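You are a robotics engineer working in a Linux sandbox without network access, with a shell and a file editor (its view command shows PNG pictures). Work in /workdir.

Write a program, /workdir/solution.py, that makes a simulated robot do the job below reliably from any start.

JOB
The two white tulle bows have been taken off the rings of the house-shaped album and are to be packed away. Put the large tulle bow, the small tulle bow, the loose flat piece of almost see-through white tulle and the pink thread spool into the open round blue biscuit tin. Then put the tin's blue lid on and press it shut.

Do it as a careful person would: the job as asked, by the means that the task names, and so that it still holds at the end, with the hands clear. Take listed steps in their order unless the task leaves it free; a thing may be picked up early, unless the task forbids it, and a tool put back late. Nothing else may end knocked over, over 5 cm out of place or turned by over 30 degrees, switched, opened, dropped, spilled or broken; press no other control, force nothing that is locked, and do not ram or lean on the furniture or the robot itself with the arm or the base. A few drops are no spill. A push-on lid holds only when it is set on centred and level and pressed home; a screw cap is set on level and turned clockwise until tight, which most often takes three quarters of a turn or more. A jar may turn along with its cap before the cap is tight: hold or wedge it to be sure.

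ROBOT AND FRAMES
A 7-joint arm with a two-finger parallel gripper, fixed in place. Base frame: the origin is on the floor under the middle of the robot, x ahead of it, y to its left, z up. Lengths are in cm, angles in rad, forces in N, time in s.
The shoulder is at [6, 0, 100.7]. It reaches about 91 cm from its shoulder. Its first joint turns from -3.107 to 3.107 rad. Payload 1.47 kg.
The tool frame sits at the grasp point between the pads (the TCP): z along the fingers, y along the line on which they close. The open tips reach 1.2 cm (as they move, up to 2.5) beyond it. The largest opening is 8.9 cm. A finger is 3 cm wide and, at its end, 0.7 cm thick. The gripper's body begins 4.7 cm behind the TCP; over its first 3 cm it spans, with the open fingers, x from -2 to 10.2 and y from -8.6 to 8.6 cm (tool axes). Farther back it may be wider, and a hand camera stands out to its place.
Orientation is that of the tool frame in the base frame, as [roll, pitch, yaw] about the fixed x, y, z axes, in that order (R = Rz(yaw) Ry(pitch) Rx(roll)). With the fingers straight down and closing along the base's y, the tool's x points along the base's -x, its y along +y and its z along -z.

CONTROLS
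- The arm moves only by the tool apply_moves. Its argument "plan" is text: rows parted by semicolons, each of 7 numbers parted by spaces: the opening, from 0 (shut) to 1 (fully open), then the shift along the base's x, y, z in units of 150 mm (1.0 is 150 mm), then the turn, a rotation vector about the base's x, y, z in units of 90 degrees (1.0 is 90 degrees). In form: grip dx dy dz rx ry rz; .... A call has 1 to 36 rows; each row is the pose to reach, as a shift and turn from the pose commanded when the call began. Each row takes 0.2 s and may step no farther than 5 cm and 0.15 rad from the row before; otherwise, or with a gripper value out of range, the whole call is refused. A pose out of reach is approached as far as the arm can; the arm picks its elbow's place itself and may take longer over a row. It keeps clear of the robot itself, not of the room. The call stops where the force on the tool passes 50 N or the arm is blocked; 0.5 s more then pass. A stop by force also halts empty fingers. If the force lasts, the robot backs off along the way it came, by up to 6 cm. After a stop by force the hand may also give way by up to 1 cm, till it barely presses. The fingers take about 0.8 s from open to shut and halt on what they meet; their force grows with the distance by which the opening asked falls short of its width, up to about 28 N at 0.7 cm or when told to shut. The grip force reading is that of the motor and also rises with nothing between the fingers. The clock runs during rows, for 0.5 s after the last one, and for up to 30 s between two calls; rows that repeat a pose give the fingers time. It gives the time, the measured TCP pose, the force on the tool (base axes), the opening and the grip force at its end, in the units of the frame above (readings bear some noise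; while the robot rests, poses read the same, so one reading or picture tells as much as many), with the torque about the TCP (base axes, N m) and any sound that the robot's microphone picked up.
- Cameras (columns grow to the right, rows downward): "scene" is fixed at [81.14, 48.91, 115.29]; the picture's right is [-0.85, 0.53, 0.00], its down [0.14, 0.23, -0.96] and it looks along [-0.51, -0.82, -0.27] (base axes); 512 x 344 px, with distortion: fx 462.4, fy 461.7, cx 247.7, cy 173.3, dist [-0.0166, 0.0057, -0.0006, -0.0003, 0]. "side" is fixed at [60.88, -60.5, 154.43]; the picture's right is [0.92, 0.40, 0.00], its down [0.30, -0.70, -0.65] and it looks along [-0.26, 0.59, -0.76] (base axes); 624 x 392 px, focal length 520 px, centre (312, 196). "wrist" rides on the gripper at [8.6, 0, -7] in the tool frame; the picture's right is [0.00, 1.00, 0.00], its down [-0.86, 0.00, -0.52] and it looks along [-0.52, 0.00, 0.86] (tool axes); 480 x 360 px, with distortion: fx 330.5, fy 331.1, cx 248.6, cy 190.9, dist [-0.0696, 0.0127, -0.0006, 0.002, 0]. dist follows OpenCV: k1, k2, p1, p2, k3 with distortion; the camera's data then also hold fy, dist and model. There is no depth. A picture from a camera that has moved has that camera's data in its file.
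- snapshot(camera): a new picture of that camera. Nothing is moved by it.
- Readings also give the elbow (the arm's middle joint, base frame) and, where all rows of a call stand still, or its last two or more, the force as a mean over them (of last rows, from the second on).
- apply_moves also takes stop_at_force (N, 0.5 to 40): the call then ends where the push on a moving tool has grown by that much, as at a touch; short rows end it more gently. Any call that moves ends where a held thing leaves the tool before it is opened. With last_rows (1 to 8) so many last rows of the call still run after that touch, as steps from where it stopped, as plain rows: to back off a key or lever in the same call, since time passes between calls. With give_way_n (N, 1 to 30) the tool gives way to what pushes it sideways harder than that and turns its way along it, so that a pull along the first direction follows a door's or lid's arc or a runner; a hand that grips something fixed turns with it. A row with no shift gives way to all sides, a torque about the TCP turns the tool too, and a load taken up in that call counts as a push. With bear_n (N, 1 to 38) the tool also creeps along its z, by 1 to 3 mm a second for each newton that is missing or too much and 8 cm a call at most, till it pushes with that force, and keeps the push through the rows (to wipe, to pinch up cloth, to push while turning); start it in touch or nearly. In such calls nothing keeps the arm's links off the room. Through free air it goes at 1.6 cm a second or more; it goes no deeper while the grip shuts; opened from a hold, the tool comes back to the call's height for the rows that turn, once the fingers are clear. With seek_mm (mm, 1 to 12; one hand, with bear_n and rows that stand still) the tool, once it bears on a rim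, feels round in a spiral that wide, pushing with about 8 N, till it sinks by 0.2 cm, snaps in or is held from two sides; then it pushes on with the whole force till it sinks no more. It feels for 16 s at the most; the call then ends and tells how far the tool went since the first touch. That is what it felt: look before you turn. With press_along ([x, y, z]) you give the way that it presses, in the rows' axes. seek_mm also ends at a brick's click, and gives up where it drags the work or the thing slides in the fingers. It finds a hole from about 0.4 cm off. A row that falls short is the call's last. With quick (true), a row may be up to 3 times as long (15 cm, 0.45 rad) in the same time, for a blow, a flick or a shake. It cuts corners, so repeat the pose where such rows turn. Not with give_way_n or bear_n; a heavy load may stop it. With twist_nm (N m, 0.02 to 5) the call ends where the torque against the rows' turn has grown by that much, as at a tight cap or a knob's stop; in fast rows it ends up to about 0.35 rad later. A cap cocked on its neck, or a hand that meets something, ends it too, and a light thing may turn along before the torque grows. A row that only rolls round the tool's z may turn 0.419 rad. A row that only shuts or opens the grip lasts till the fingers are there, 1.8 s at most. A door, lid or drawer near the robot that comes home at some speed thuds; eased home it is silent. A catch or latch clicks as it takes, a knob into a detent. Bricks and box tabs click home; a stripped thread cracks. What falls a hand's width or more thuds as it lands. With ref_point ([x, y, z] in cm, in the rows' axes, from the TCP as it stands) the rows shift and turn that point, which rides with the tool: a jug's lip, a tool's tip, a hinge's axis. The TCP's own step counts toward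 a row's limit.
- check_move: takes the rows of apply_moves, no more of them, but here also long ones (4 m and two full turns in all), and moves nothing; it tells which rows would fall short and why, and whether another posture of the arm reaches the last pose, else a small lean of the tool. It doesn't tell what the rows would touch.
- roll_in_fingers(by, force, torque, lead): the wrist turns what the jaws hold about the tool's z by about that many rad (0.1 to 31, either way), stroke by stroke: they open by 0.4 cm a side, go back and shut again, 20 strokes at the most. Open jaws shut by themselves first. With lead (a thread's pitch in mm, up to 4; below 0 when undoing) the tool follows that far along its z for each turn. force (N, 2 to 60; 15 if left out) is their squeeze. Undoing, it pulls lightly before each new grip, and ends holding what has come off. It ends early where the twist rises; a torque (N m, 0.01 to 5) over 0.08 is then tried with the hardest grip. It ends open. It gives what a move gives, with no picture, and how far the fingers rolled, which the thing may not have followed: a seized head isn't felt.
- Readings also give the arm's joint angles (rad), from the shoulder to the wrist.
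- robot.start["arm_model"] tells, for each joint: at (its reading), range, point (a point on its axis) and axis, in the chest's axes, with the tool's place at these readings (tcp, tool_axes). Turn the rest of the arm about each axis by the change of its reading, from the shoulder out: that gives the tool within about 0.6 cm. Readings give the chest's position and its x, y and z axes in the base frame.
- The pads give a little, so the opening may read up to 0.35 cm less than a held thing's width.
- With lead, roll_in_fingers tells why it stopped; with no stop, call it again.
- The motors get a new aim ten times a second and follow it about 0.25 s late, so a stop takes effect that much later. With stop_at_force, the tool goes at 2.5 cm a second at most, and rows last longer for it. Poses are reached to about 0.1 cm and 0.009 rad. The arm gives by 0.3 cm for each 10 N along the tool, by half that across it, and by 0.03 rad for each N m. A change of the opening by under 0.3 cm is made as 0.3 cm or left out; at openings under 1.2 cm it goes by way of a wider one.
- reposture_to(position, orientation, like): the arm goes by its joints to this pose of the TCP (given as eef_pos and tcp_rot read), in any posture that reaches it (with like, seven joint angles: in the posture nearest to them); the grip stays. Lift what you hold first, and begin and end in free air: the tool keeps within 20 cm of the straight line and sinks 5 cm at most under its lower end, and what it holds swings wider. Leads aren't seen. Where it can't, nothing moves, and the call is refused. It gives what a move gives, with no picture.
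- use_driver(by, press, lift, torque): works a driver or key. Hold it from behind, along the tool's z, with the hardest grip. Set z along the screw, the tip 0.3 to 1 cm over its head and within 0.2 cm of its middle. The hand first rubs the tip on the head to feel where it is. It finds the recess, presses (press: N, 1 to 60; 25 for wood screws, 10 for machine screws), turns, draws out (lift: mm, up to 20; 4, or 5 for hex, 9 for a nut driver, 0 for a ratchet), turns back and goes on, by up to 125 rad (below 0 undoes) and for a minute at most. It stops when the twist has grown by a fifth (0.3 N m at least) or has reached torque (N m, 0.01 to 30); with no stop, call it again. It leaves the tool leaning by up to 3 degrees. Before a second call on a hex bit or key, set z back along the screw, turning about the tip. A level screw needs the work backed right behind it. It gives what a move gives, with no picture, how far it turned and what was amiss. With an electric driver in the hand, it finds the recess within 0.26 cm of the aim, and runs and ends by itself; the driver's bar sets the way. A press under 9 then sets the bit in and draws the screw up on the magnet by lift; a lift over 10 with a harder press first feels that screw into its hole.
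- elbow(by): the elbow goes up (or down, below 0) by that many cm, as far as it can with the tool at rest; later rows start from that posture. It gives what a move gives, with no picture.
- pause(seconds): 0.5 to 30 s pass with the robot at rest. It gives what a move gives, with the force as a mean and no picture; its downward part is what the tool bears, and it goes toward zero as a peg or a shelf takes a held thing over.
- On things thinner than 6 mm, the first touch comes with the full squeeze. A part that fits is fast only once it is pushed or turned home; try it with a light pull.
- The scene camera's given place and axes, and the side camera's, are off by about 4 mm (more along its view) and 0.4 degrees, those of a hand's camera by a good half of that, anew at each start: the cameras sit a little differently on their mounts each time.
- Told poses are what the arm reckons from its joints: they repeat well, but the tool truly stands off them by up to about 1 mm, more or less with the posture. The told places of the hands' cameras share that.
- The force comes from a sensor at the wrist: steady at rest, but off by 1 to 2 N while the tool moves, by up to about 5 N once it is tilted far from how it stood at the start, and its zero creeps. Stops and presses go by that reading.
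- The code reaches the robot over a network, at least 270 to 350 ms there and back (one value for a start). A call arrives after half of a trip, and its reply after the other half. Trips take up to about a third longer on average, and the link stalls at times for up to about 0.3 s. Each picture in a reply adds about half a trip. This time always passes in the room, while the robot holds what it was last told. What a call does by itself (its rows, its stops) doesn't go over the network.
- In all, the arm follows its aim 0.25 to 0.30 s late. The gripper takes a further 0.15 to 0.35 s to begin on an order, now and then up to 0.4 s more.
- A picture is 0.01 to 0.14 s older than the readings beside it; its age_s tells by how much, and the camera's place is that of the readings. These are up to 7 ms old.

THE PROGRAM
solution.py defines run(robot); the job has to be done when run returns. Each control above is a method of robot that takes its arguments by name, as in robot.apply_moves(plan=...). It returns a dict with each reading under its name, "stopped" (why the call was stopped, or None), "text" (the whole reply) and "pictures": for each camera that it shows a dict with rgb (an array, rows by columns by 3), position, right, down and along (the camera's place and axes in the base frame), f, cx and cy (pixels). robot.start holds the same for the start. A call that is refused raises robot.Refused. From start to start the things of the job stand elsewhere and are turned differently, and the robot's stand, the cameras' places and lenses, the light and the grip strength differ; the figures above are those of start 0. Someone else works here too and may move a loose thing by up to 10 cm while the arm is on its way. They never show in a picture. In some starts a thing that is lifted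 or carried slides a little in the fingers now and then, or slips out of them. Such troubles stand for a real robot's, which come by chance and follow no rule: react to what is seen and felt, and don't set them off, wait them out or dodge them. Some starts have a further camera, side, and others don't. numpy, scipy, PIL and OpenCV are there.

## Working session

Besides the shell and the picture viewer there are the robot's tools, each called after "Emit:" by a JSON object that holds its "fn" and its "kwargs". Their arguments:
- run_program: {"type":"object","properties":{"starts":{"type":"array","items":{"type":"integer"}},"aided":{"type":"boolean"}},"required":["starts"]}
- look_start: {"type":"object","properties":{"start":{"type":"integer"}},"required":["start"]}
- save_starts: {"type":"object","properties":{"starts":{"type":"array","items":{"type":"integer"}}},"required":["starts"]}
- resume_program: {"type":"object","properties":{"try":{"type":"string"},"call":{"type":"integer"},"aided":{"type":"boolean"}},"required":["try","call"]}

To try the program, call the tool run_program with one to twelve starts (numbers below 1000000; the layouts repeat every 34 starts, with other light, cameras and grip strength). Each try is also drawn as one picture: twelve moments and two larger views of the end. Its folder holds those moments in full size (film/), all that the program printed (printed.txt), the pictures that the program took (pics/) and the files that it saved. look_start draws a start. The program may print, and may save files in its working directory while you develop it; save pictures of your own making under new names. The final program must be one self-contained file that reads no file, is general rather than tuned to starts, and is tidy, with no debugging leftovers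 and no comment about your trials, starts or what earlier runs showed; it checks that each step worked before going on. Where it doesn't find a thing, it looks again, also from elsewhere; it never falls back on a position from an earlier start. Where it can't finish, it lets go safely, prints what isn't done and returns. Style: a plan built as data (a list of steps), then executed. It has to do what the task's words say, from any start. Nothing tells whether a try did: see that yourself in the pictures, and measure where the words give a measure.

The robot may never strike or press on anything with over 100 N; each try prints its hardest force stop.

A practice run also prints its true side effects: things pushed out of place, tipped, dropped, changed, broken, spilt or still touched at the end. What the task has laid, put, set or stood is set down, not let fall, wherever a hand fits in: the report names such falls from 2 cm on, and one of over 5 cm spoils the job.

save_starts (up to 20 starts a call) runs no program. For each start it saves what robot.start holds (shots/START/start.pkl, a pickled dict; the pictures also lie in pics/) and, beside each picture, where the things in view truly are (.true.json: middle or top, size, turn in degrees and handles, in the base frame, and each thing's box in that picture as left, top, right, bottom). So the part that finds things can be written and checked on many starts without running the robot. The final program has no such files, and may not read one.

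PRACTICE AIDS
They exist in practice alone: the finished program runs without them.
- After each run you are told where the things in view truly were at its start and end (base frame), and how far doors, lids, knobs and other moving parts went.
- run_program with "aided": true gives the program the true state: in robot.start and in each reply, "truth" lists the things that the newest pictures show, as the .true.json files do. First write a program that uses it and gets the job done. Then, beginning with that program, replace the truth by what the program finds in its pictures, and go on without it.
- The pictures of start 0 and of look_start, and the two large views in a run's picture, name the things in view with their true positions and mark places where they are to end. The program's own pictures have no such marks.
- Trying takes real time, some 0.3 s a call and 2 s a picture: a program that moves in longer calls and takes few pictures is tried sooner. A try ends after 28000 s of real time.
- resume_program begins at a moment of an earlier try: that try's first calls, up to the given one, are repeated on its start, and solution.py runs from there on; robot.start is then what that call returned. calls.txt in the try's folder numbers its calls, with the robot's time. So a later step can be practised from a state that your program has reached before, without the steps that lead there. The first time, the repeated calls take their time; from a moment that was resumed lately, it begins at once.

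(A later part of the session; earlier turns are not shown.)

```bash
cd /workdir/dev && ls -la && cat build.sh && cat p5_job.py
```

```text
total 119608
drwxr-xr-x 2 agent agent     4096 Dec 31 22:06 .
drwxr-xr-x 8 agent agent     4096 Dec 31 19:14 ..
-rw-r--r-- 1 agent agent     2041 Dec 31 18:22 base.py
-rw-r--r-- 1 agent agent     2733 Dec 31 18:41 base2.py
-rw-r--r-- 1 agent agent 85996019 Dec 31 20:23 bows.pkl
-rwxr-xr-x 1 agent agent      195 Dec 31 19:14 build.sh
-rw-r--r-- 1 agent agent   153483 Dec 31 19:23 bw.pkl
-rw-r--r-- 1 agent agent     3423 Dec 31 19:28 bw.py
-rw-r--r-- 1 agent agent      786 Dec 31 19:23 bw2.py
-rw-r--r-- 1 agent agent      432 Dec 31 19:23 bw3.py
-rw-r--r-- 1 agent agent      846 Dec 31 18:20 e1.py
-rw-r--r-- 1 agent agent     1822 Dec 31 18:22 e2.py
-rw-r--r-- 1 agent agent     2067 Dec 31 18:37 e3.py
-rw-r--r-- 1 agent agent     1106 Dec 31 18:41 e4.py
-rw-r--r-- 1 agent agent     3360 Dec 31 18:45 e5.py
-rw-r--r-- 1 agent agent      485 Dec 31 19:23 ev.py
-rw-r--r-- 1 agent agent     1200 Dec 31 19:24 ev1.py
-rw-r--r-- 1 agent agent      427 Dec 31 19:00 ev2.py
-rw-r--r-- 1 agent agent     1020 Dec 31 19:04 ev3.py
-rw-r--r-- 1 agent agent     1563 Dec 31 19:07 ev4.py
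-rw-r--r-- 1 agent agent     1030 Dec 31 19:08 ev5.py
-rw-r--r-- 1 agent agent     1124 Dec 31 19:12 ev6.py
-rw-r--r-- 1 agent agent     1178 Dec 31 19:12 ev7.py
-rw-r--r-- 1 agent agent      508 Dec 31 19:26 ev8.py
-rw-r--r-- 1 agent agent      312 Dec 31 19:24 ev9.py
-rw-r--r-- 1 agent agent     2861 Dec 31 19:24 harness.py
-rw-r--r-- 1 agent agent     1562 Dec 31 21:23 inject.py
-rw-r--r-- 1 agent agent      429 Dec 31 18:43 j.py
-rw-r--r-- 1 agent agent      683 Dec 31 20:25 lg.py
-rw-r--r-- 1 agent agent  1748432 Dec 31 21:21 m.png
-rw-r--r-- 1 agent agent  1653449 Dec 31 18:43 m2.png
-rw-r--r-- 1 agent agent  3375193 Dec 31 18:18 m_scene0.png
-rw-r--r-- 1 agent agent  3458847 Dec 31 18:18 m_scene1.png
-rw-r--r-- 1 agent agent  2861738 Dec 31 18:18 m_scene2.png
-rw-r--r-- 1 agent agent  5110301 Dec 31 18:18 m_side0.png
-rw-r--r-- 1 agent agent  4971204 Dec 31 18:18 m_side1.png
-rw-r--r-- 1 agent agent  4326572 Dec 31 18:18 m_side2.png
-rw-r--r-- 1 agent agent  2842109 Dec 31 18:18 m_wrist0.png
-rw-r--r-- 1 agent agent  2984763 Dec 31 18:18 m_wrist1.png
-rw-r--r-- 1 agent agent  2374319 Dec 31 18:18 m_wrist2.png
-rw-r--r-- 1 agent agent     1980 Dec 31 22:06 mock.py
-rw-r--r-- 1 agent agent      835 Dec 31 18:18 mont.py
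-rw-r--r-- 1 agent agent     3817 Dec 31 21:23 p1_head.py
-rw-r--r-- 1 agent agent     5709 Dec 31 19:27 p2_view.py
-rw-r--r-- 1 agent agent    15919 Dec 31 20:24 p3_find.bak1
-rw-r--r-- 1 agent agent    16426 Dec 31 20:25 p3_find.py
-rw-r--r-- 1 agent agent     5356 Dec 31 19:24 p4_arm.py
-rw-r--r-- 1 agent agent    16245 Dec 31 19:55 p5_job.bak1
-rw-r--r-- 1 agent agent    16879 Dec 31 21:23 p5_job.bak2
-rw-r--r-- 1 agent agent    19563 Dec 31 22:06 p5_job.py
-rw-r--r-- 1 agent agent      341 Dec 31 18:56 shw.py
-rw-r--r-- 1 agent agent      748 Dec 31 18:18 summ.py
-rw-r--r-- 1 agent agent      615 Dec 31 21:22 t.py
-rw-r--r-- 1 agent agent     1834 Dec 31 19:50 t2.py
-rw-r--r-- 1 agent agent     1938 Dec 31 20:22 t3.py
-rw-r--r-- 1 agent agent     2225 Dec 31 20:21 t4.py
-rw-r--r-- 1 agent agent      689 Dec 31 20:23 t5.py
-rw-r--r-- 1 agent agent      856 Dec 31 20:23 t6.py
-rw-r--r-- 1 agent agent     1480 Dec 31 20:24 t7.py
-rw-r--r-- 1 agent agent      840 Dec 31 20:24 t8.py
-rw-r--r-- 1 agent agent      516 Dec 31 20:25 t9.py
-rw-r--r-- 1 agent agent     1143 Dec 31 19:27 tu.py
-rw-r--r-- 1 agent agent     8892 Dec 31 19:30 tul.pkl
-rw-r--r-- 1 agent agent   168766 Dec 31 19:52 tul2.pkl
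-rw-r--r-- 1 agent agent   124082 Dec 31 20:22 tul3.pkl
-rw-r--r-- 1 agent agent     2633 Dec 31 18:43 vis0.py
#!/bin/sh
# build.sh [extra files...]
cd /workdir/dev; cat p1_head.py p2_view.py p3_find.py p4_arm.py p5_job.py "$@" > ../solution.py; python -m py_compile ../solution.py && wc -l ../solution.py
# ---------------------------------------------------------------- the job

class Job:
    """The steps of the job, and what is known of the things."""

    def __init__(self, robot):
        self.robot, self.arm = robot, Arm(robot)
        self.known = {}
        self.taken_from = {}
        self.lost_at = {}
        self.set_in_tin = set()
        self.misses = []
        self.sweeps = {}
        self.held = None
        self.packing_yaw = None

    # Looking

    def look_at(self, point, ahead=0.0):
        """A picture from high up, with the point (or a place that far ahead of it) in the clear middle."""
        distance = gap(point, SHOULDER)
        yaw = bearing(point) - np.interp(distance, [32, 45], [np.pi / 2, 0.25])
        place = point[:2] + (ahead - 4.0) * heading(yaw)
        self.arm.travel(polar(bearing(place), np.clip(gap(place, SHOULDER), 24, 54)), LOOK_Z, yaw, within=3.0)
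        return self.arm.look()

    def look_around(self, point):
        return [self.look_at(point, ahead) for ahead in (-7.0, 7.0)]

    def sweep(self, number):
        if number not in self.sweeps:
            views = []
            self.arm.unfold()
            for turn, distance, z, lean in SWEEPS[number]:
                turn = np.radians(turn)
                self.arm.move([*polar(turn, distance), z], turn - 0.25, lean, arc=True, within=3.0)
                views.append(self.arm.look())
            self.sweeps[number] = views
        return self.sweeps[number]

    def sightings(self, name, views, middle, radius):
        """What looks like this thing within the radius and within reach, and isn't known to be something else."""
        covers = (TIN, LID, SPOOL) if name in CLOTHS else (TIN,) if name == SPOOL else ()
        hidden = [self.known[other].outline(0.3) for other in covers if other in self.known]
        others = [thing for other, thing in self.known.items()
                  if name in CLOTHS and other in CLOTHS and other != name and other not in self.taken_from]
        return [thing for thing in FINDERS[name](views, middle, radius, hidden)
                if gap(thing.at, middle) < radius and within_reach(thing.at)
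                and all(gap(thing.at, other.at) > 4.0 for other in others)
                and sum(missed == name and gap(thing.at, place) < 2.5 for missed, place in self.misses) < 2]

    def search(self, name, views, middle, radius):
        """Find a thing in these pictures, and believe it only if a further picture shows it there too."""
        for guess in self.sightings(name, views, middle, radius)[:5]:
            for thing in self.sightings(name, [self.look_at(guess.at)], guess.at, 1.6 if name == TULLE else 3.5):
                if name != TULLE or abs(np.sin(thing.angle - guess.angle)) < 0.2:
                    self.known[name] = thing
                    return thing
        return None

    def locate(self, name):
        """Look round where a thing last was, then over the whole table, then over it from other places."""
        if name in self.known:
            place = self.known[name].at
            if self.search(name, self.look_around(place), place, 20.0):
                return self.known[name]
        for number in range(len(SWEEPS)):
            if self.search(name, self.sweep(number), polar(0.3, 25.0), 68.0):
                return self.known[name]
        raise Setback(f"the {name} is not to be seen")

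    def look_round_tin(self):
        """Pictures of the tin and its surroundings; notes where it stands now."""
        self.arm.opening = FULL_OPENING
        middle = self.known[TIN].at
        views = self.look_around(middle)
        tins = self.sightings(TIN, views, middle, 12.0)
        self.known[TIN] = tins[0] if tins else self.locate(TIN)
        return views

    def hover(self, name, pose):
        """Go to pose(thing) over a thing, until two looks in a row agree on where it is."""
        for _ in range(4):
            before = self.known[name]
            self.arm.travel(*pose(before))
            close = self.sightings(name, [self.arm.look()], before.at, 4.0 if name in CLOTHS else 12.0)
            thing = self.known[name] = close[0] if close else self.locate(name)
            if gap(thing.at, before.at) < 1.2:
                if not close:
                    self.arm.travel(*pose(thing))
                return thing
        raise Setback(f"the {name} doesn't stay in one place")

    # Taking and letting go

    def grasp_yaw(self, name, at, closing=None):
        """The yaw at which the hand keeps clear of its neighbours and, if it can, closes in the given direction."""
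        opening = self.arm.opening

        def cost(yaw):
            total = 0.02 * (yaw - side_yaw(at)) ** 2
            total += 0.3 * max(0.0, 23.0 - gap(at[:2] - 10.0 * heading(yaw), SHOULDER))
            if closing is not None:
                total += np.cos(yaw - closing) ** 2
            for other, radius, flare in ((TIN, TIN_RADIUS, 3.0), (LID, LID_RADIUS, 1.0), (SPOOL, SPOOL_RADIUS, 3.0)):
                if other != name and other in self.known:
                    offset = self.known[other].at[:2] - at[:2]
                    beyond = np.abs([offset @ heading(yaw), offset @ heading(yaw + np.pi / 2)]) - [1.8, opening / 2 + flare]
                    total += max(0.0, radius + 0.7 - np.linalg.norm(np.maximum(beyond, 0.0)))
            return total

        return min(bearing(at) - np.linspace(0.15, 2.6, 50), key=cost)

    def fits(self, name):
        """Tells whether the opening is what it would be with this thing between the fingers."""
        least, most = {SPOOL: (2.1, 4.6), LID: (1.5, 2.7)}.get(name, (0.03, 2.5))
        return least < self.arm.width < most

    def holds(self):
        return self.held is not None and self.fits(self.held)

    def lift(self, name):
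        """Lift what the fingers have just shut on, and make sure that it has come along."""
        if not self.fits(name):
            self.misses.append((name, self.arm.position))
            raise Setback(f"the fingers missed the {name}")
        self.held = name
        self.taken_from[name] = self.arm.position
        self.lost_at.pop(name, None)
        self.set_in_tin.discard(name)
        self.arm.rise(CARRY_Z, step=2.0)
        if not self.holds():
            raise Setback(f"the {name} slipped out of the fingers")

    def pinch(self, place, yaw):
        """Set the finger tips on the table to either side of this place, and shut them."""
        arm = self.arm
        table = TABLE_Z + tip_reach(arm.opening)
        arm.move([*place[:2], table + 1.2], yaw, step=2.0, stop_at_force=10)
        if arm.touch([*place[:2], table - 1.2], 3.0):
            arm.grip(0.0, rows=3, bear_n=4.0)

    def take_cloth(self, name):
        self.arm.opening = 5.0

        def pose(cloth):
            return cloth.at, HOVER_Z + 1, self.grasp_yaw(name, cloth.at, cloth.angle)

        place, _, yaw = pose(self.hover(name, pose))
        self.pinch(place, yaw)
        self.lift(name)

    def take_spool(self):
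        arm = self.arm
        arm.opening = 5.4

        def pose(spool):
            return spool.at, HOVER_Z, self.grasp_yaw(SPOOL, spool.at, None if spool.upright else spool.angle + np.pi / 2)

        spool = self.hover(SPOOL, pose)
        tips = TABLE_Z + (1.7 if spool.upright else 0.3)
        arm.move([*spool.at[:2], tips + tip_reach(2 * SPOOL_RADIUS)], pose(spool)[2], step=2.0, stop_at_force=6)
        arm.grip(0.0)
        self.lift(SPOOL)

    def take_lid(self):
        """Take the lid by its knob, with the tool along the lid's axis and the tips just over its top."""
        arm = self.arm
        arm.opening = 4.8

        def grasp(lid):
            slope = np.arctan2(lid.axis[1], lid.axis[0]) + np.pi / 2 if lid.tilt > 0.06 else None
            yaw = self.grasp_yaw(LID, lid.at, slope)
            lean = 0.0 if slope is None else np.arcsin(lid.axis[:2] @ heading(yaw))
            foot = lid.at if slope is not None or lid.at[2] > TABLE_Z + 1 else np.array([*lid.at[:2], TABLE_Z])
            return foot + (LID_TOP + 0.1 + tip_reach(KNOB_WIDTH)) * lid.axis, yaw, lean

        def pose(lid):
            knob, yaw, lean = grasp(lid)
            above = knob + 6.5 * lid.axis
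            return above, above[2], yaw, lean

        arm.move(*grasp(self.hover(LID, pose)), step=2.0, within=0.3, stop_at_force=8)
        arm.grip(0.0)
        self.lift(LID)

    def release(self):
        """Open in place, no wider than need be, and only then rise."""
        self.known[self.held].at = np.array([*self.arm.position[:2], TABLE_Z])
        self.arm.grip({SPOOL: self.arm.width + 1.2, LID: 4.4}.get(self.held, 3.5))
        self.held = None
        self.arm.rise(CARRY_Z + 3)

    def set_down(self, place):
        """Lower what is held onto the table at this place and let go."""
        self.arm.travel(place, CARRY_Z, side_yaw(place))
        self.arm.touch([*place[:2], TABLE_Z + 1.5], 4.0)
        self.release()

    def recover(self):
        """After a setback: put back what is still held, note where a lost thing fell, and clear the view."""
        arm = self.arm
        if self.holds():
            self.set_down(self.taken_from[self.held])
        elif self.held:
            self.lost_at[self.held] = arm.position
            self.release()
        arm.unfold()
        arm.opening = FULL_OPENING
        self.sweeps.clear()

    # Getting back what has slipped

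    def landing_places(self, name):
        """Where a lost cloth may have come down: back along its way, beside the tin's wall, clear of other things."""
        tin, lost, start = self.known[TIN].at[:2], self.lost_at[name][:2], self.taken_from[name][:2]
        others = [thing for other, thing in self.known.items() if other not in (name, TIN, *self.set_in_tin)]
        places = []
        for share in np.linspace(0.03, 1.0, 12):
            offset = lost + share * (start - lost) - tin
            place = tin + offset * max(1.0, (TIN_RADIUS + 3.2) / np.linalg.norm(offset))
            if all(gap(place, tried) > 3.5 for tried in places):
                places.append(place)
        return [place for place in places if all(gap(place, other.at) > other.radius + 2.5 for other in others)]

    def feel_for(self, name, places):
        """A crumpled cloth is hard to see, but the fingers feel it: pinch at each place until they hold it."""
        arm = self.arm
        for place in places:
            arm.opening = 6.4
            yaw = self.grasp_yaw(name, place)
            arm.travel(place, HOVER_Z, yaw)
            self.pinch(place, yaw)
            if self.fits(name):
                self.lift(name)
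                return True
        return False

    def brush_into_tin(self, place):
        """From this place beside the tin, push whatever lies across the rim into it."""
        arm, tin = self.arm, self.known[TIN].at[:2]
        arm.opening = 2.0
        z = RIM_Z + 0.5 + tip_reach(arm.opening)
        arm.travel(tin + 1.15 * (place - tin), z, self.packing_yaw, stop_at_force=8)
        arm.move([*(tin + 0.2 * (place - tin)), z], step=1.5, stop_at_force=8)

    def fell_into_tin(self, name):
        """Tells whether a thing that slipped is in the tin. If it isn't, it may be held again afterwards."""
        lost = self.lost_at[name]
        if gap(lost, self.known[TIN].at) < 4.0 and lost[2] < CARRY_Z - 1.5:
            return True
        views, tin = self.look_round_tin(), self.known[TIN].at
        if name == SPOOL:
            return any(gap(spool.at, tin) < TIN_RADIUS - 1.0 for spool in find_spools(views, tin, TIN_RADIUS))
        places = self.landing_places(name)
        if self.search(name, self.look_around(lost), lost, 20.0) or self.feel_for(name, places):
            return False
        if gap(lost, tin) > TIN_RADIUS + 1.5 or not places:
            return False
        self.brush_into_tin(places[0])
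        return not self.feel_for(name, places[:1])

    # The steps

    def find_things(self):
        self.known.clear()
        for name in FINDERS:
            self.locate(name)
        bows = sorted((self.known[LARGE_BOW], self.known[SMALL_BOW]), key=lambda bow: -bow.length)
        self.known[LARGE_BOW], self.known[SMALL_BOW] = bows
        self.packing_yaw = side_yaw(self.known[TIN].at)
        self.sweeps.clear()

    def put_in_tin(self, name, slot):
        """Set the held thing down in the tin, slot cm from its middle along the packing direction."""
        arm = self.arm
        tin = self.hover(TIN, lambda tin: (tin.at, CARRY_Z, self.packing_yaw))
        if not self.holds():
            raise Setback(f"the {name} slipped out of the fingers")
        place = tin.at[:2] + slot * heading(self.packing_yaw)
        floor = TABLE_Z + TIN_FLOOR
        if name == SPOOL:
            standing = self.taken_from[name][2] + TIN_FLOOR
            arm.move([*place, CARRY_Z - 2], self.packing_yaw, within=0.3)
            arm.touch([*place, standing - 1.0], 4.0)
            if arm.position[2] > standing + 1.5:
                raise Setback("the spool met something on its way into the tin")
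        else:
            low = floor + tip_reach(0.0) + 0.4
            arm.move([*tin.at[:2], low + 1.2], self.packing_yaw, step=2.0, stop_at_force=10)
            arm.move([*place, low], self.packing_yaw, within=1.0)
        self.set_in_tin.add(name)
        self.release()

    def lies_outside(self, name):
        return self.search(name, self.look_round_tin(), self.known[TIN].at, 20.0) is not None

    def pack(self, name, slot):
        if name in self.lost_at and self.fell_into_tin(name):
            self.set_in_tin.add(name)
        if name in self.set_in_tin and not self.lies_outside(name):
            return
        if name == SPOOL:
            self.take_spool()
        elif not self.held:
            self.take_cloth(name)
        self.put_in_tin(name, slot)
        if self.lies_outside(name):
            raise Setback(f"the {name} lies outside the tin")

    def lid_is_on(self, lid):
        tin = self.known[TIN]
        return gap(lid.at, tin.at) < 0.8 and lid.at[2] - tin.at[2] < LID_SEAT + 0.6 and lid.tilt < 0.05

    def lid_offset(self, tin):
        """From the held lid to its seat. Tin and lid are measured at one yaw, so the camera's error cancels."""
        arm = self.arm
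        arm.travel(tin.at[:2] + 2.5 * heading(self.packing_yaw), CARRY_Z + 1, self.packing_yaw, within=0.3)
        view = arm.look()
        guess = Round(LID_PROFILE, arm.position - (LID_TOP + 0.1 + tip_reach(KNOB_WIDTH)) * UP)
        lid, share, _ = fit_round([view], guess, 5, spans=(1.0, 0.6, 0.3))
        if not self.holds() or share < 0.6 or lid.tilt > 0.06:
            raise Setback("the lid doesn't sit square in the fingers")
        seen, share, _ = fit_round([view], tin, 2, [lid.outline(0.15)], (0.6, 0.3))
        if share < 0.5 or gap(seen.at, tin.at) > 0.5:
            raise Setback("the tin is no longer where it was")
        return tin.at + LID_SEAT * UP - lid.at

    def seat_lid(self, seat):
        """Lower the lid to the TCP position seat; where it lands on the rim, shift it the way the torque tells."""
        arm = self.arm
        for _ in range(5):
            arm.move(seat + 2.2 * UP, self.packing_yaw, step=2.0, within=0.15)
            before = np.array(arm.reading["moment"][:2])
            arm.touch(seat - 0.8 * UP, 8.0)
            if arm.position[2] < seat[2] + 0.6:
                return
            arm.grip(0.0, rows=3, bear_n=6.0)
            if arm.position[2] < seat[2] + 0.6:
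                return
            torque = np.array(arm.reading["moment"][:2]) - before
            contact = np.array([-torque[1], torque[0], 0.0])
            seat = seat + 0.2 * contact / max(np.linalg.norm(contact), 1e-3)
            arm.rise(seat[2] + 2.7, step=0.7)
        raise Setback("the lid keeps landing on the rim")

    def press(self, forces, enough):
        """Bear down harder step by step, until the lid has snapped and the force is enough."""
        for force in forces:
            stopped = self.arm.grip(0.0, rows=3, bear_n=force)
            if stopped or (self.arm.latched and force >= enough):
                return

    def put_lid_on(self):
        arm = self.arm
        if LID in self.taken_from:
            lid = self.locate(LID)
            if self.lid_is_on(lid):
                return
            if lid.at[2] > TABLE_Z + 1 or lid.tilt > 0.06:
                home = self.taken_from[LID]
                self.take_lid()
                self.taken_from[LID] = home
                self.set_down(home)
        arm.opening = FULL_OPENING
        tin = self.hover(TIN, lambda tin: (tin.at[:2] - heading(self.packing_yaw), CARRY_Z + 1, self.packing_yaw))
        self.take_lid()
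        offset = self.lid_offset(tin)
        self.seat_lid(arm.position + offset)
        self.press((8.0, 15.0, 22.0), enough=8.0)
        self.release()
        self.known[LID].at = tin.at + LID_SEAT * UP

    def press_lid_shut(self):
        """Press on the knob with the shut fingers until the lid has snapped home, and look at it."""
        arm = self.arm

        def look():
            arm.opening = FULL_OPENING
            return self.hover(LID, lambda lid: (lid.at, CARRY_Z + 3, self.packing_yaw))

        lid = look()
        if not self.lid_is_on(lid):
            self.put_lid_on()
            lid = look()
        top = TABLE_Z + LID_SEAT + LID_HEIGHT + tip_reach(0.0)
        arm.grip(0.0)
        arm.move([*lid.at[:2], top + 2.0], self.packing_yaw)
        if not arm.touch([*lid.at[:2], top - 1.0], 5.0):
            raise Setback("the fingers missed the lid's knob")
        self.press((9.0, 17.0, 24.0, 30.0, 35.0, 38.0), enough=30.0)
        if not arm.latched:
            arm.send(arm.path(arm.position - 0.3 * UP, arm.yaw, 0.0, 0.05, False))
        arm.rise(CARRY_Z + 3)
        if not (self.lid_is_on(look()) and arm.latched):
            raise Setback("the lid has not snapped shut")

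    def clear_hand(self):
        self.arm.opening = FULL_OPENING
        self.arm.rise(LOOK_Z)


# Each step: what it is to achieve, the method that does and checks it, and that method's arguments.
PLAN = [
    ("find the things", Job.find_things, ()),
    ("put the large tulle bow into the tin", Job.pack, (LARGE_BOW, 3.0)),
    ("put the small tulle bow into the tin", Job.pack, (SMALL_BOW, 2.2)),
    ("put the tulle piece into the tin", Job.pack, (TULLE, -1.5)),
    ("put the thread spool into the tin", Job.pack, (SPOOL, -3.3)),
    ("put the lid on", Job.put_lid_on, ()),
    ("press the lid shut", Job.press_lid_shut, ()),
    ("take the hand clear", Job.clear_hand, ()),
]
TRIES = 6


def carry_out(job, aim, action, arguments):
    """Try a step a few times, letting go safely after each setback; tells whether it worked."""
    for _ in range(TRIES):
        try:
            action(job, *arguments)
            return True
        except (Setback, job.robot.Refused) as setback:
            print(f"Setback ({aim}): {setback}")
        for _ in range(3):
            try:
                job.recover()
                break
            except (Setback, job.robot.Refused) as setback:
                print(f"Setback (let go safely): {setback}")
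    return False


def run(robot):
    job = Job(robot)
    for number, step in enumerate(PLAN):
        if not carry_out(job, *step):
            print("Not done: " + "; ".join(aim for aim, *_ in PLAN[number:]) + ".")
            return
    print("Done: both bows, the tulle and the spool are in the tin, and its lid is pressed shut.")
```

```bash
cd /workdir/dev && cat p1_head.py p2_view.py p4_arm.py
```

```text
"""Pack two tulle bows, a piece of tulle and a thread spool into a biscuit tin and press its lid shut.

Lengths are in cm, angles in rad, forces in N; places are in the robot's base frame.
Everything is found with the wrist camera.
"""
import re
from dataclasses import dataclass, field
from functools import cached_property

import cv2
import numpy as np
from scipy.optimize import least_squares
from scipy.spatial.transform import Rotation

# The room and the robot.
TABLE_Z = 76.0
SHOULDER = np.array([6.0, 0.0])
FULL_OPENING = 8.88
UP = np.array([0.0, 0.0, 1.0])

# Heights of the TCP: for looking about, for carrying, and for the last look before a grasp.
LOOK_Z, CARRY_Z, HOVER_Z = 102.0, 89.0, 87.0

# Sweeps over the table. Each view is (bearing in degrees, distance from the shoulder, height, lean).
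SWEEPS = (
    [(turn, 35, 106, 0.5) for turn in (75, 47, 19, -9, -37)] + [(turn, 43, 105, 0.08) for turn in (-37, -9, 19, 47, 75)],
    [(turn, 33, 103, 0.35) for turn in range(90, -61, -25)] + [(turn, 48, 103, 0.1) for turn in range(-60, 91, 25)],
)

# The things. A profile lists (radius, height over the foot) of the circles that make an outline.
TIN, LID, SPOOL = "biscuit tin", "lid", "thread spool"
LARGE_BOW, SMALL_BOW, TULLE = "large tulle bow", "small tulle bow", "tulle piece"
CLOTHS = (LARGE_BOW, SMALL_BOW, TULLE)
TIN_RADIUS, TIN_HEIGHT, TIN_FLOOR = 6.8, 5.0, 0.4
TIN_PROFILE = ((TIN_RADIUS, 0.0), (TIN_RADIUS, TIN_HEIGHT))
RIM_Z = TABLE_Z + TIN_HEIGHT
LID_RADIUS, LID_TOP, LID_HEIGHT, LID_SEAT, KNOB_WIDTH = 7.08, 1.85, 3.4, 3.6, 2.1
LID_PROFILE = ((LID_RADIUS, 0.0), (7.03, 1.47))
SPOOL_RADIUS, SPOOL_HEIGHT, THREAD_RADIUS, THREAD_LENGTH = 1.4, 4.3, 1.27, 3.5
TULLE_SIZE = (10.7, 8.2)
BOW_MIDDLE = 1.2


class Setback(Exception):
    """A step did not go as meant and has to be tried again."""


def heading(angle):
    return np.array([np.cos(angle), np.sin(angle)])


def bearing(point):
    """Direction of a point as seen from the shoulder."""
    return float(np.arctan2(point[1] - SHOULDER[1], point[0] - SHOULDER[0]))


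def gap(a, b):
    """Distance between two points as seen from above."""
    return float(np.hypot(a[0] - b[0], a[1] - b[1]))


def within_reach(point):
    return 15.0 < gap(point, SHOULDER) < 70.0 and -1.1 < bearing(point) < 1.5


def tip_reach(opening):
    """How far the finger tips reach beyond the TCP at this opening."""
    return float(np.interp(opening, [0.0, 1.0, 3.1, 4.4, 6.4, 8.9], [2.48, 2.54, 2.49, 2.38, 2.0, 1.24]))


def circle(centre, axis, radius, count=48):
    first = np.cross(axis, [1.0, 0.0, 0.0] if abs(axis[0]) < 0.9 else [0.0, 1.0, 0.0])
    first /= np.linalg.norm(first)
    turn = np.linspace(0, 2 * np.pi, count, endpoint=False)[:, None]
    return centre + radius * (np.cos(turn) * first + np.sin(turn) * np.cross(axis, first))


@dataclass
class Round:
    """The tin or the lid: the middle of its foot and its axis."""
    profile: tuple
    at: np.ndarray
    axis: np.ndarray = field(default_factory=UP.copy)

    @property
    def radius(self):
        return self.profile[0][0]

    @property
    def tilt(self):
        return float(np.hypot(*self.axis[:2]))

    def outline(self, margin=0.0, count=48):
        return np.vstack([circle(self.at + height * self.axis, self.axis, radius + margin, count)
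                          for radius, height in self.profile])


@dataclass
class Loose:
    """A bow, the tulle or the spool: its middle, and the direction and measure of its long side."""
    at: np.ndarray
    angle: float = 0.0
    length: float = 0.0
    score: float = 0.0
    upright: bool = False

    @property
    def radius(self):
        return self.length / 2

    def outline(self, margin=0.0):
        return np.vstack([circle(self.at + side * UP, UP, self.radius + margin, 12) for side in (-2.0, 2.0)])


# ---------------------------------------------------------------- pictures

class View:
    """A wrist picture with its camera model and a mask of what the hand leaves in sight."""

    FINGER_BOXES = ((1.8, -0.25, 1.1, -2.6, 0.25), (1.9, -0.3, 1.8, -5.0, -2.0), (2.2, -0.6, 4.0, -7.5, -4.0))

    def __init__(self, picture, reading):
        self.rgb = np.asarray(picture["rgb"], np.float32)
        self.position = np.asarray(picture["position"], float)
        self.axes = np.array([picture["right"], picture["down"], picture["along"]], float)
        self.focal = np.array([picture["f"], picture.get("fy", picture["f"])], float)
        self.centre = np.array([picture["cx"], picture["cy"]], float)
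        self.distortion = np.asarray(picture.get("dist", np.zeros(5)), float)
        self.free = np.ones(self.rgb.shape[:2], np.float32)
        tool, opening = Rotation.from_euler("xyz", reading["tcp_rot"]), reading["gripper_width"]
        for side in (-1, 1):
            for half, inner, outer, back, front in self.FINGER_BOXES:
                box = [[x, side * (opening / 2 + y), tip_reach(opening) + z]
                       for x in (-half, half) for y in (inner, outer) for z in (back, front)]
                self.free = self.without(tool.apply(box) + reading["eef_pos"])

    def project(self, points):
        local = (np.asarray(points) - self.position) @ self.axes.T
        depth = np.maximum(local[..., 2], 0.5)
        x, y = local[..., 0] / depth, local[..., 1] / depth
        k1, k2, p1, p2, k3 = self.distortion
        r2 = np.minimum(x * x + y * y, 1.5)
        gain = 1 + r2 * (k1 + r2 * (k2 + r2 * k3))
        bent = [x * gain + 2 * p1 * x * y + p2 * (r2 + 2 * x * x), y * gain + p1 * (r2 + 2 * y * y) + 2 * p2 * x * y]
        return np.stack(bent, -1) * self.focal + self.centre

    def on_plane(self, pixel, z):
        matrix = np.array([[self.focal[0], 0, self.centre[0]], [0, self.focal[1], self.centre[1]], [0, 0, 1]])
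        x, y = cv2.undistortPoints(np.array([[pixel]], float), matrix, self.distortion).ravel()
        ray = np.array([x, y, 1.0]) @ self.axes
        return self.position + ray * (z - self.position[2]) / min(ray[2], -0.05)

    def without(self, *bodies):
        """The mask of what is in sight, less the outlines of these convex bodies."""
        mask = self.free.copy()
        for points in bodies:
            cv2.fillConvexPoly(mask, cv2.convexHull(np.round(self.project(points)).astype(np.int32)), 0.0)
        return mask

    @cached_property
    def coolness(self):
        """Log of blue over red: low on wood, higher on white things, high on the blue paint."""
        return np.log((self.rgb[..., 2] + 4) / (self.rgb[..., 0] + 4))

    @cached_property
    def brightness(self):
        return np.log(self.rgb.mean(2) + 4)

    @cached_property
    def blue(self):
        return ((self.coolness > 0.2) & (self.rgb[..., 2] > self.rgb[..., 0] + 18)).astype(np.float32)

    @cached_property
    def redness(self):
        """Log of red over green: high on wood, about zero on white and yellow things."""
        return np.log((self.rgb[..., 0] + 4) / (self.rgb[..., 1] + 4))

    @cached_property
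    def pink(self):
        """Pink lacks green; wood and white things don't, whatever the colour of the light."""
        magenta = cv2.GaussianBlur(2 * self.redness + self.coolness, (0, 0), 0.7)
        mask = (magenta > np.median(magenta) + 0.22) & (self.coolness < -0.1) & (self.rgb[..., 0] > 40)
        return (mask * self.free).astype(np.uint8)


def sample(image, pixels):
    pixels = pixels.astype(np.float32)
    return cv2.remap(image, pixels[..., 0], pixels[..., 1], cv2.INTER_LINEAR)


class Plan:
    """A level square grid on which pictures are laid over each other, as seen from above."""

    def __init__(self, middle, half, z, cell=0.3):
        self.cell, self.z = cell, z
        self.corner = np.asarray(middle[:2], float) - half
        steps = np.arange(0, 2 * half, cell)
        x, y = np.meshgrid(self.corner[0] + steps, self.corner[1] + steps)
        self.points = np.dstack([x, y, np.full_like(x, z)])

    def place(self, column, row):
        return np.array([*(self.corner + self.cell * np.array([column, row])), self.z])

    def disc(self, diameter):
        size = 2 * int(diameter / self.cell / 2) + 1
        return cv2.getStructuringElement(cv2.MORPH_ELLIPSE, (size, size))

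    def blur(self, layer, known, sigma):
        """A smoothed layer, to which only the known cells add."""
        total, weight = (cv2.GaussianBlur(part.astype(np.float32), (0, 0), sigma / self.cell) for part in (layer * known, known))
        return total / np.maximum(weight, 1e-6)

    def merge(self, views, layers, hidden=()):
        """The mean of layers(view) over the views, steep ones counting most, and where it is known."""
        total, weights = 0.0, 0.0
        for view in views:
            pixels = view.project(self.points)
            rays = self.points - view.position
            weight = (sample(view.without(*hidden), pixels) > 0.99) * (rays[..., 2] ** 2 / (rays ** 2).sum(2)) ** 4
            total = total + np.array([sample(layer, pixels) for layer in layers(view)]) * weight
            weights = weights + weight
        return (total / np.maximum(weights, 1e-9)).astype(np.float32), weights > 0.005

    def peaks(self, score, floor, count=4, apart=4.0):
        score = score.astype(np.float32)
        for _ in range(count):
            row, column = np.unravel_index(score.argmax(), score.shape)
            if score[row, column] < floor:
                return
            yield column, row
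            cv2.circle(score, (int(column), int(row)), int(apart / self.cell), -np.inf, -1)


# ---------------------------------------------------------------- the arm

def tool_rotation(yaw, lean=0.0):
    """Fingers down, closing across heading(yaw), the camera behind; a lean swings the tips toward the camera."""
    return Rotation.from_euler("z", yaw) * Rotation.from_euler("y", lean + np.pi)


def polar(angle, distance):
    return SHOULDER + distance * heading(angle)


def side_yaw(point):
    """The yaw in the middle of the wrist's range at this place: the camera stands out sideways."""
    return bearing(point) - np.pi / 2


class Arm:
    """Moves to poses in the base frame, and keeps the last reading and the last sound of the lid's catch."""

    def __init__(self, robot):
        self.robot, self.reading = robot, robot.start
        self.opening, self.latched = FULL_OPENING, False

    @property
    def position(self):
        return np.array(self.reading["eef_pos"], float)

    @property
    def rotation(self):
        return Rotation.from_euler("xyz", self.reading["tcp_rot"])

    @property
    def yaw(self):
        closing, middle = self.rotation.as_matrix()[:, 1], side_yaw(self.position)
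        return middle + (np.arctan2(-closing[0], closing[1]) - middle + np.pi) % (2 * np.pi) - np.pi

    @property
    def lean(self):
        return float(np.arcsin(self.rotation.as_matrix()[2, 0]))

    @property
    def width(self):
        return self.reading["gripper_width"]

    def note(self, reading):
        self.reading = reading
        for line in re.findall(r"heard:.*", reading["text"]):
            for sound in re.findall(r"snap|pop", line):
                self.latched = sound == "snap"
        return reading["stopped"]

    def send(self, poses, **options):
        """Run through these poses in one call; gives the reason for a stop, if any."""
        start, back = self.position, self.rotation.inv()
        rows = [[self.opening / FULL_OPENING, *(position - start) / 15, *(rotation * back).as_rotvec() / (np.pi / 2)]
                for position, rotation in poses]
        plan = "; ".join(" ".join(f"{value:.5f}" for value in row) for row in rows)
        return self.note(self.robot.apply_moves(plan=plan, **options))

    def path(self, goal, yaw, lean, step, arc):
        """Evenly spaced poses up to the goal, on a straight line or on an arc round the shoulder."""
        start = np.array([*self.position, self.yaw, self.lean])
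        end = np.array([*goal, yaw, lean])
        length = np.linalg.norm(end[:3] - start[:3])
        if arc:
            start[:2], end[:2] = ([bearing(pose), gap(pose, SHOULDER)] for pose in (start, end))
            length = np.hypot(np.linalg.norm(end[1:3] - start[1:3]), max(start[1], end[1]) * (end[0] - start[0]))
        count = int(max(length / step, np.linalg.norm(end[3:] - start[3:]) / 0.135)) + 1
        return [(np.array([*(polar(a, b) if arc else (a, b)), z]), tool_rotation(turn, tip))
                for a, b, z, turn, tip in np.linspace(start, end, count + 1)[1:]]

    def move(self, goal, yaw=None, lean=0.0, step=4.5, arc=False, within=0.6, **options):
        """Go to a pose through free air; a stop or a pose that can't be reached is a setback."""
        yaw = self.yaw if yaw is None else yaw
        for _ in range(3):
            stopped = self.send(self.path(goal, yaw, lean, step, arc)[:36], **options)
            if stopped:
                raise Setback(stopped)
            miss = np.linalg.norm(self.position - goal) + 8 * np.hypot(self.yaw - yaw, self.lean - lean)
            if miss < within:
                return
        if miss > within + 0.5:
            raise Setback(f"the arm can't reach {np.round(goal)}")

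    def rise(self, z, step=3.0):
        if self.position[2] < z - 0.5:
            self.move([*self.position[:2], z], lean=self.lean, step=step, within=1.5)

    def travel(self, point, z, yaw, lean=0.0, **options):
        """Rise if need be, swing over to the place, and sink to z."""
        cruise = max(z, CARRY_Z)
        self.rise(cruise)
        cruise = max(cruise, min(self.position[2], LOOK_Z))
        self.move([*point[:2], cruise], yaw, lean, arc=True, **options)
        if z < cruise - 0.3:
            self.move([*point[:2], z], yaw, lean, **options)

    def touch(self, goal, force, lean=0.0):
        """Go slowly toward the goal until the push has grown by force; tells whether it did."""
        stopped = self.send(self.path(goal, self.yaw, lean, 0.5, False)[:36], stop_at_force=force)
        if stopped and "force on the tool" not in stopped:
            raise Setback(stopped)
        return bool(stopped)

    def grip(self, opening, rows=1, **options):
        """Stay in place and drive the fingers to this opening."""
        self.opening = opening
        return self.send([(self.position, self.rotation)] * rows, **options)

    def look(self):
        return View(self.robot.snapshot(camera="wrist")["pictures"]["wrist"], self.reading)

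    def unfold(self):
        """Rise clear of everything and take the elbow-up posture that suits all moves over the table."""
        self.rise(LOOK_Z + 3)
        orientation = tool_rotation(0.35 - np.pi / 2).as_euler("xyz")
        self.note(self.robot.reposture_to(position=[*polar(0.35, 36.0), 110.0], orientation=list(orientation),
                                          like=[0.35, -0.2, 0.0, 1.8, 0.0, 1.5, -np.pi / 2]))
```

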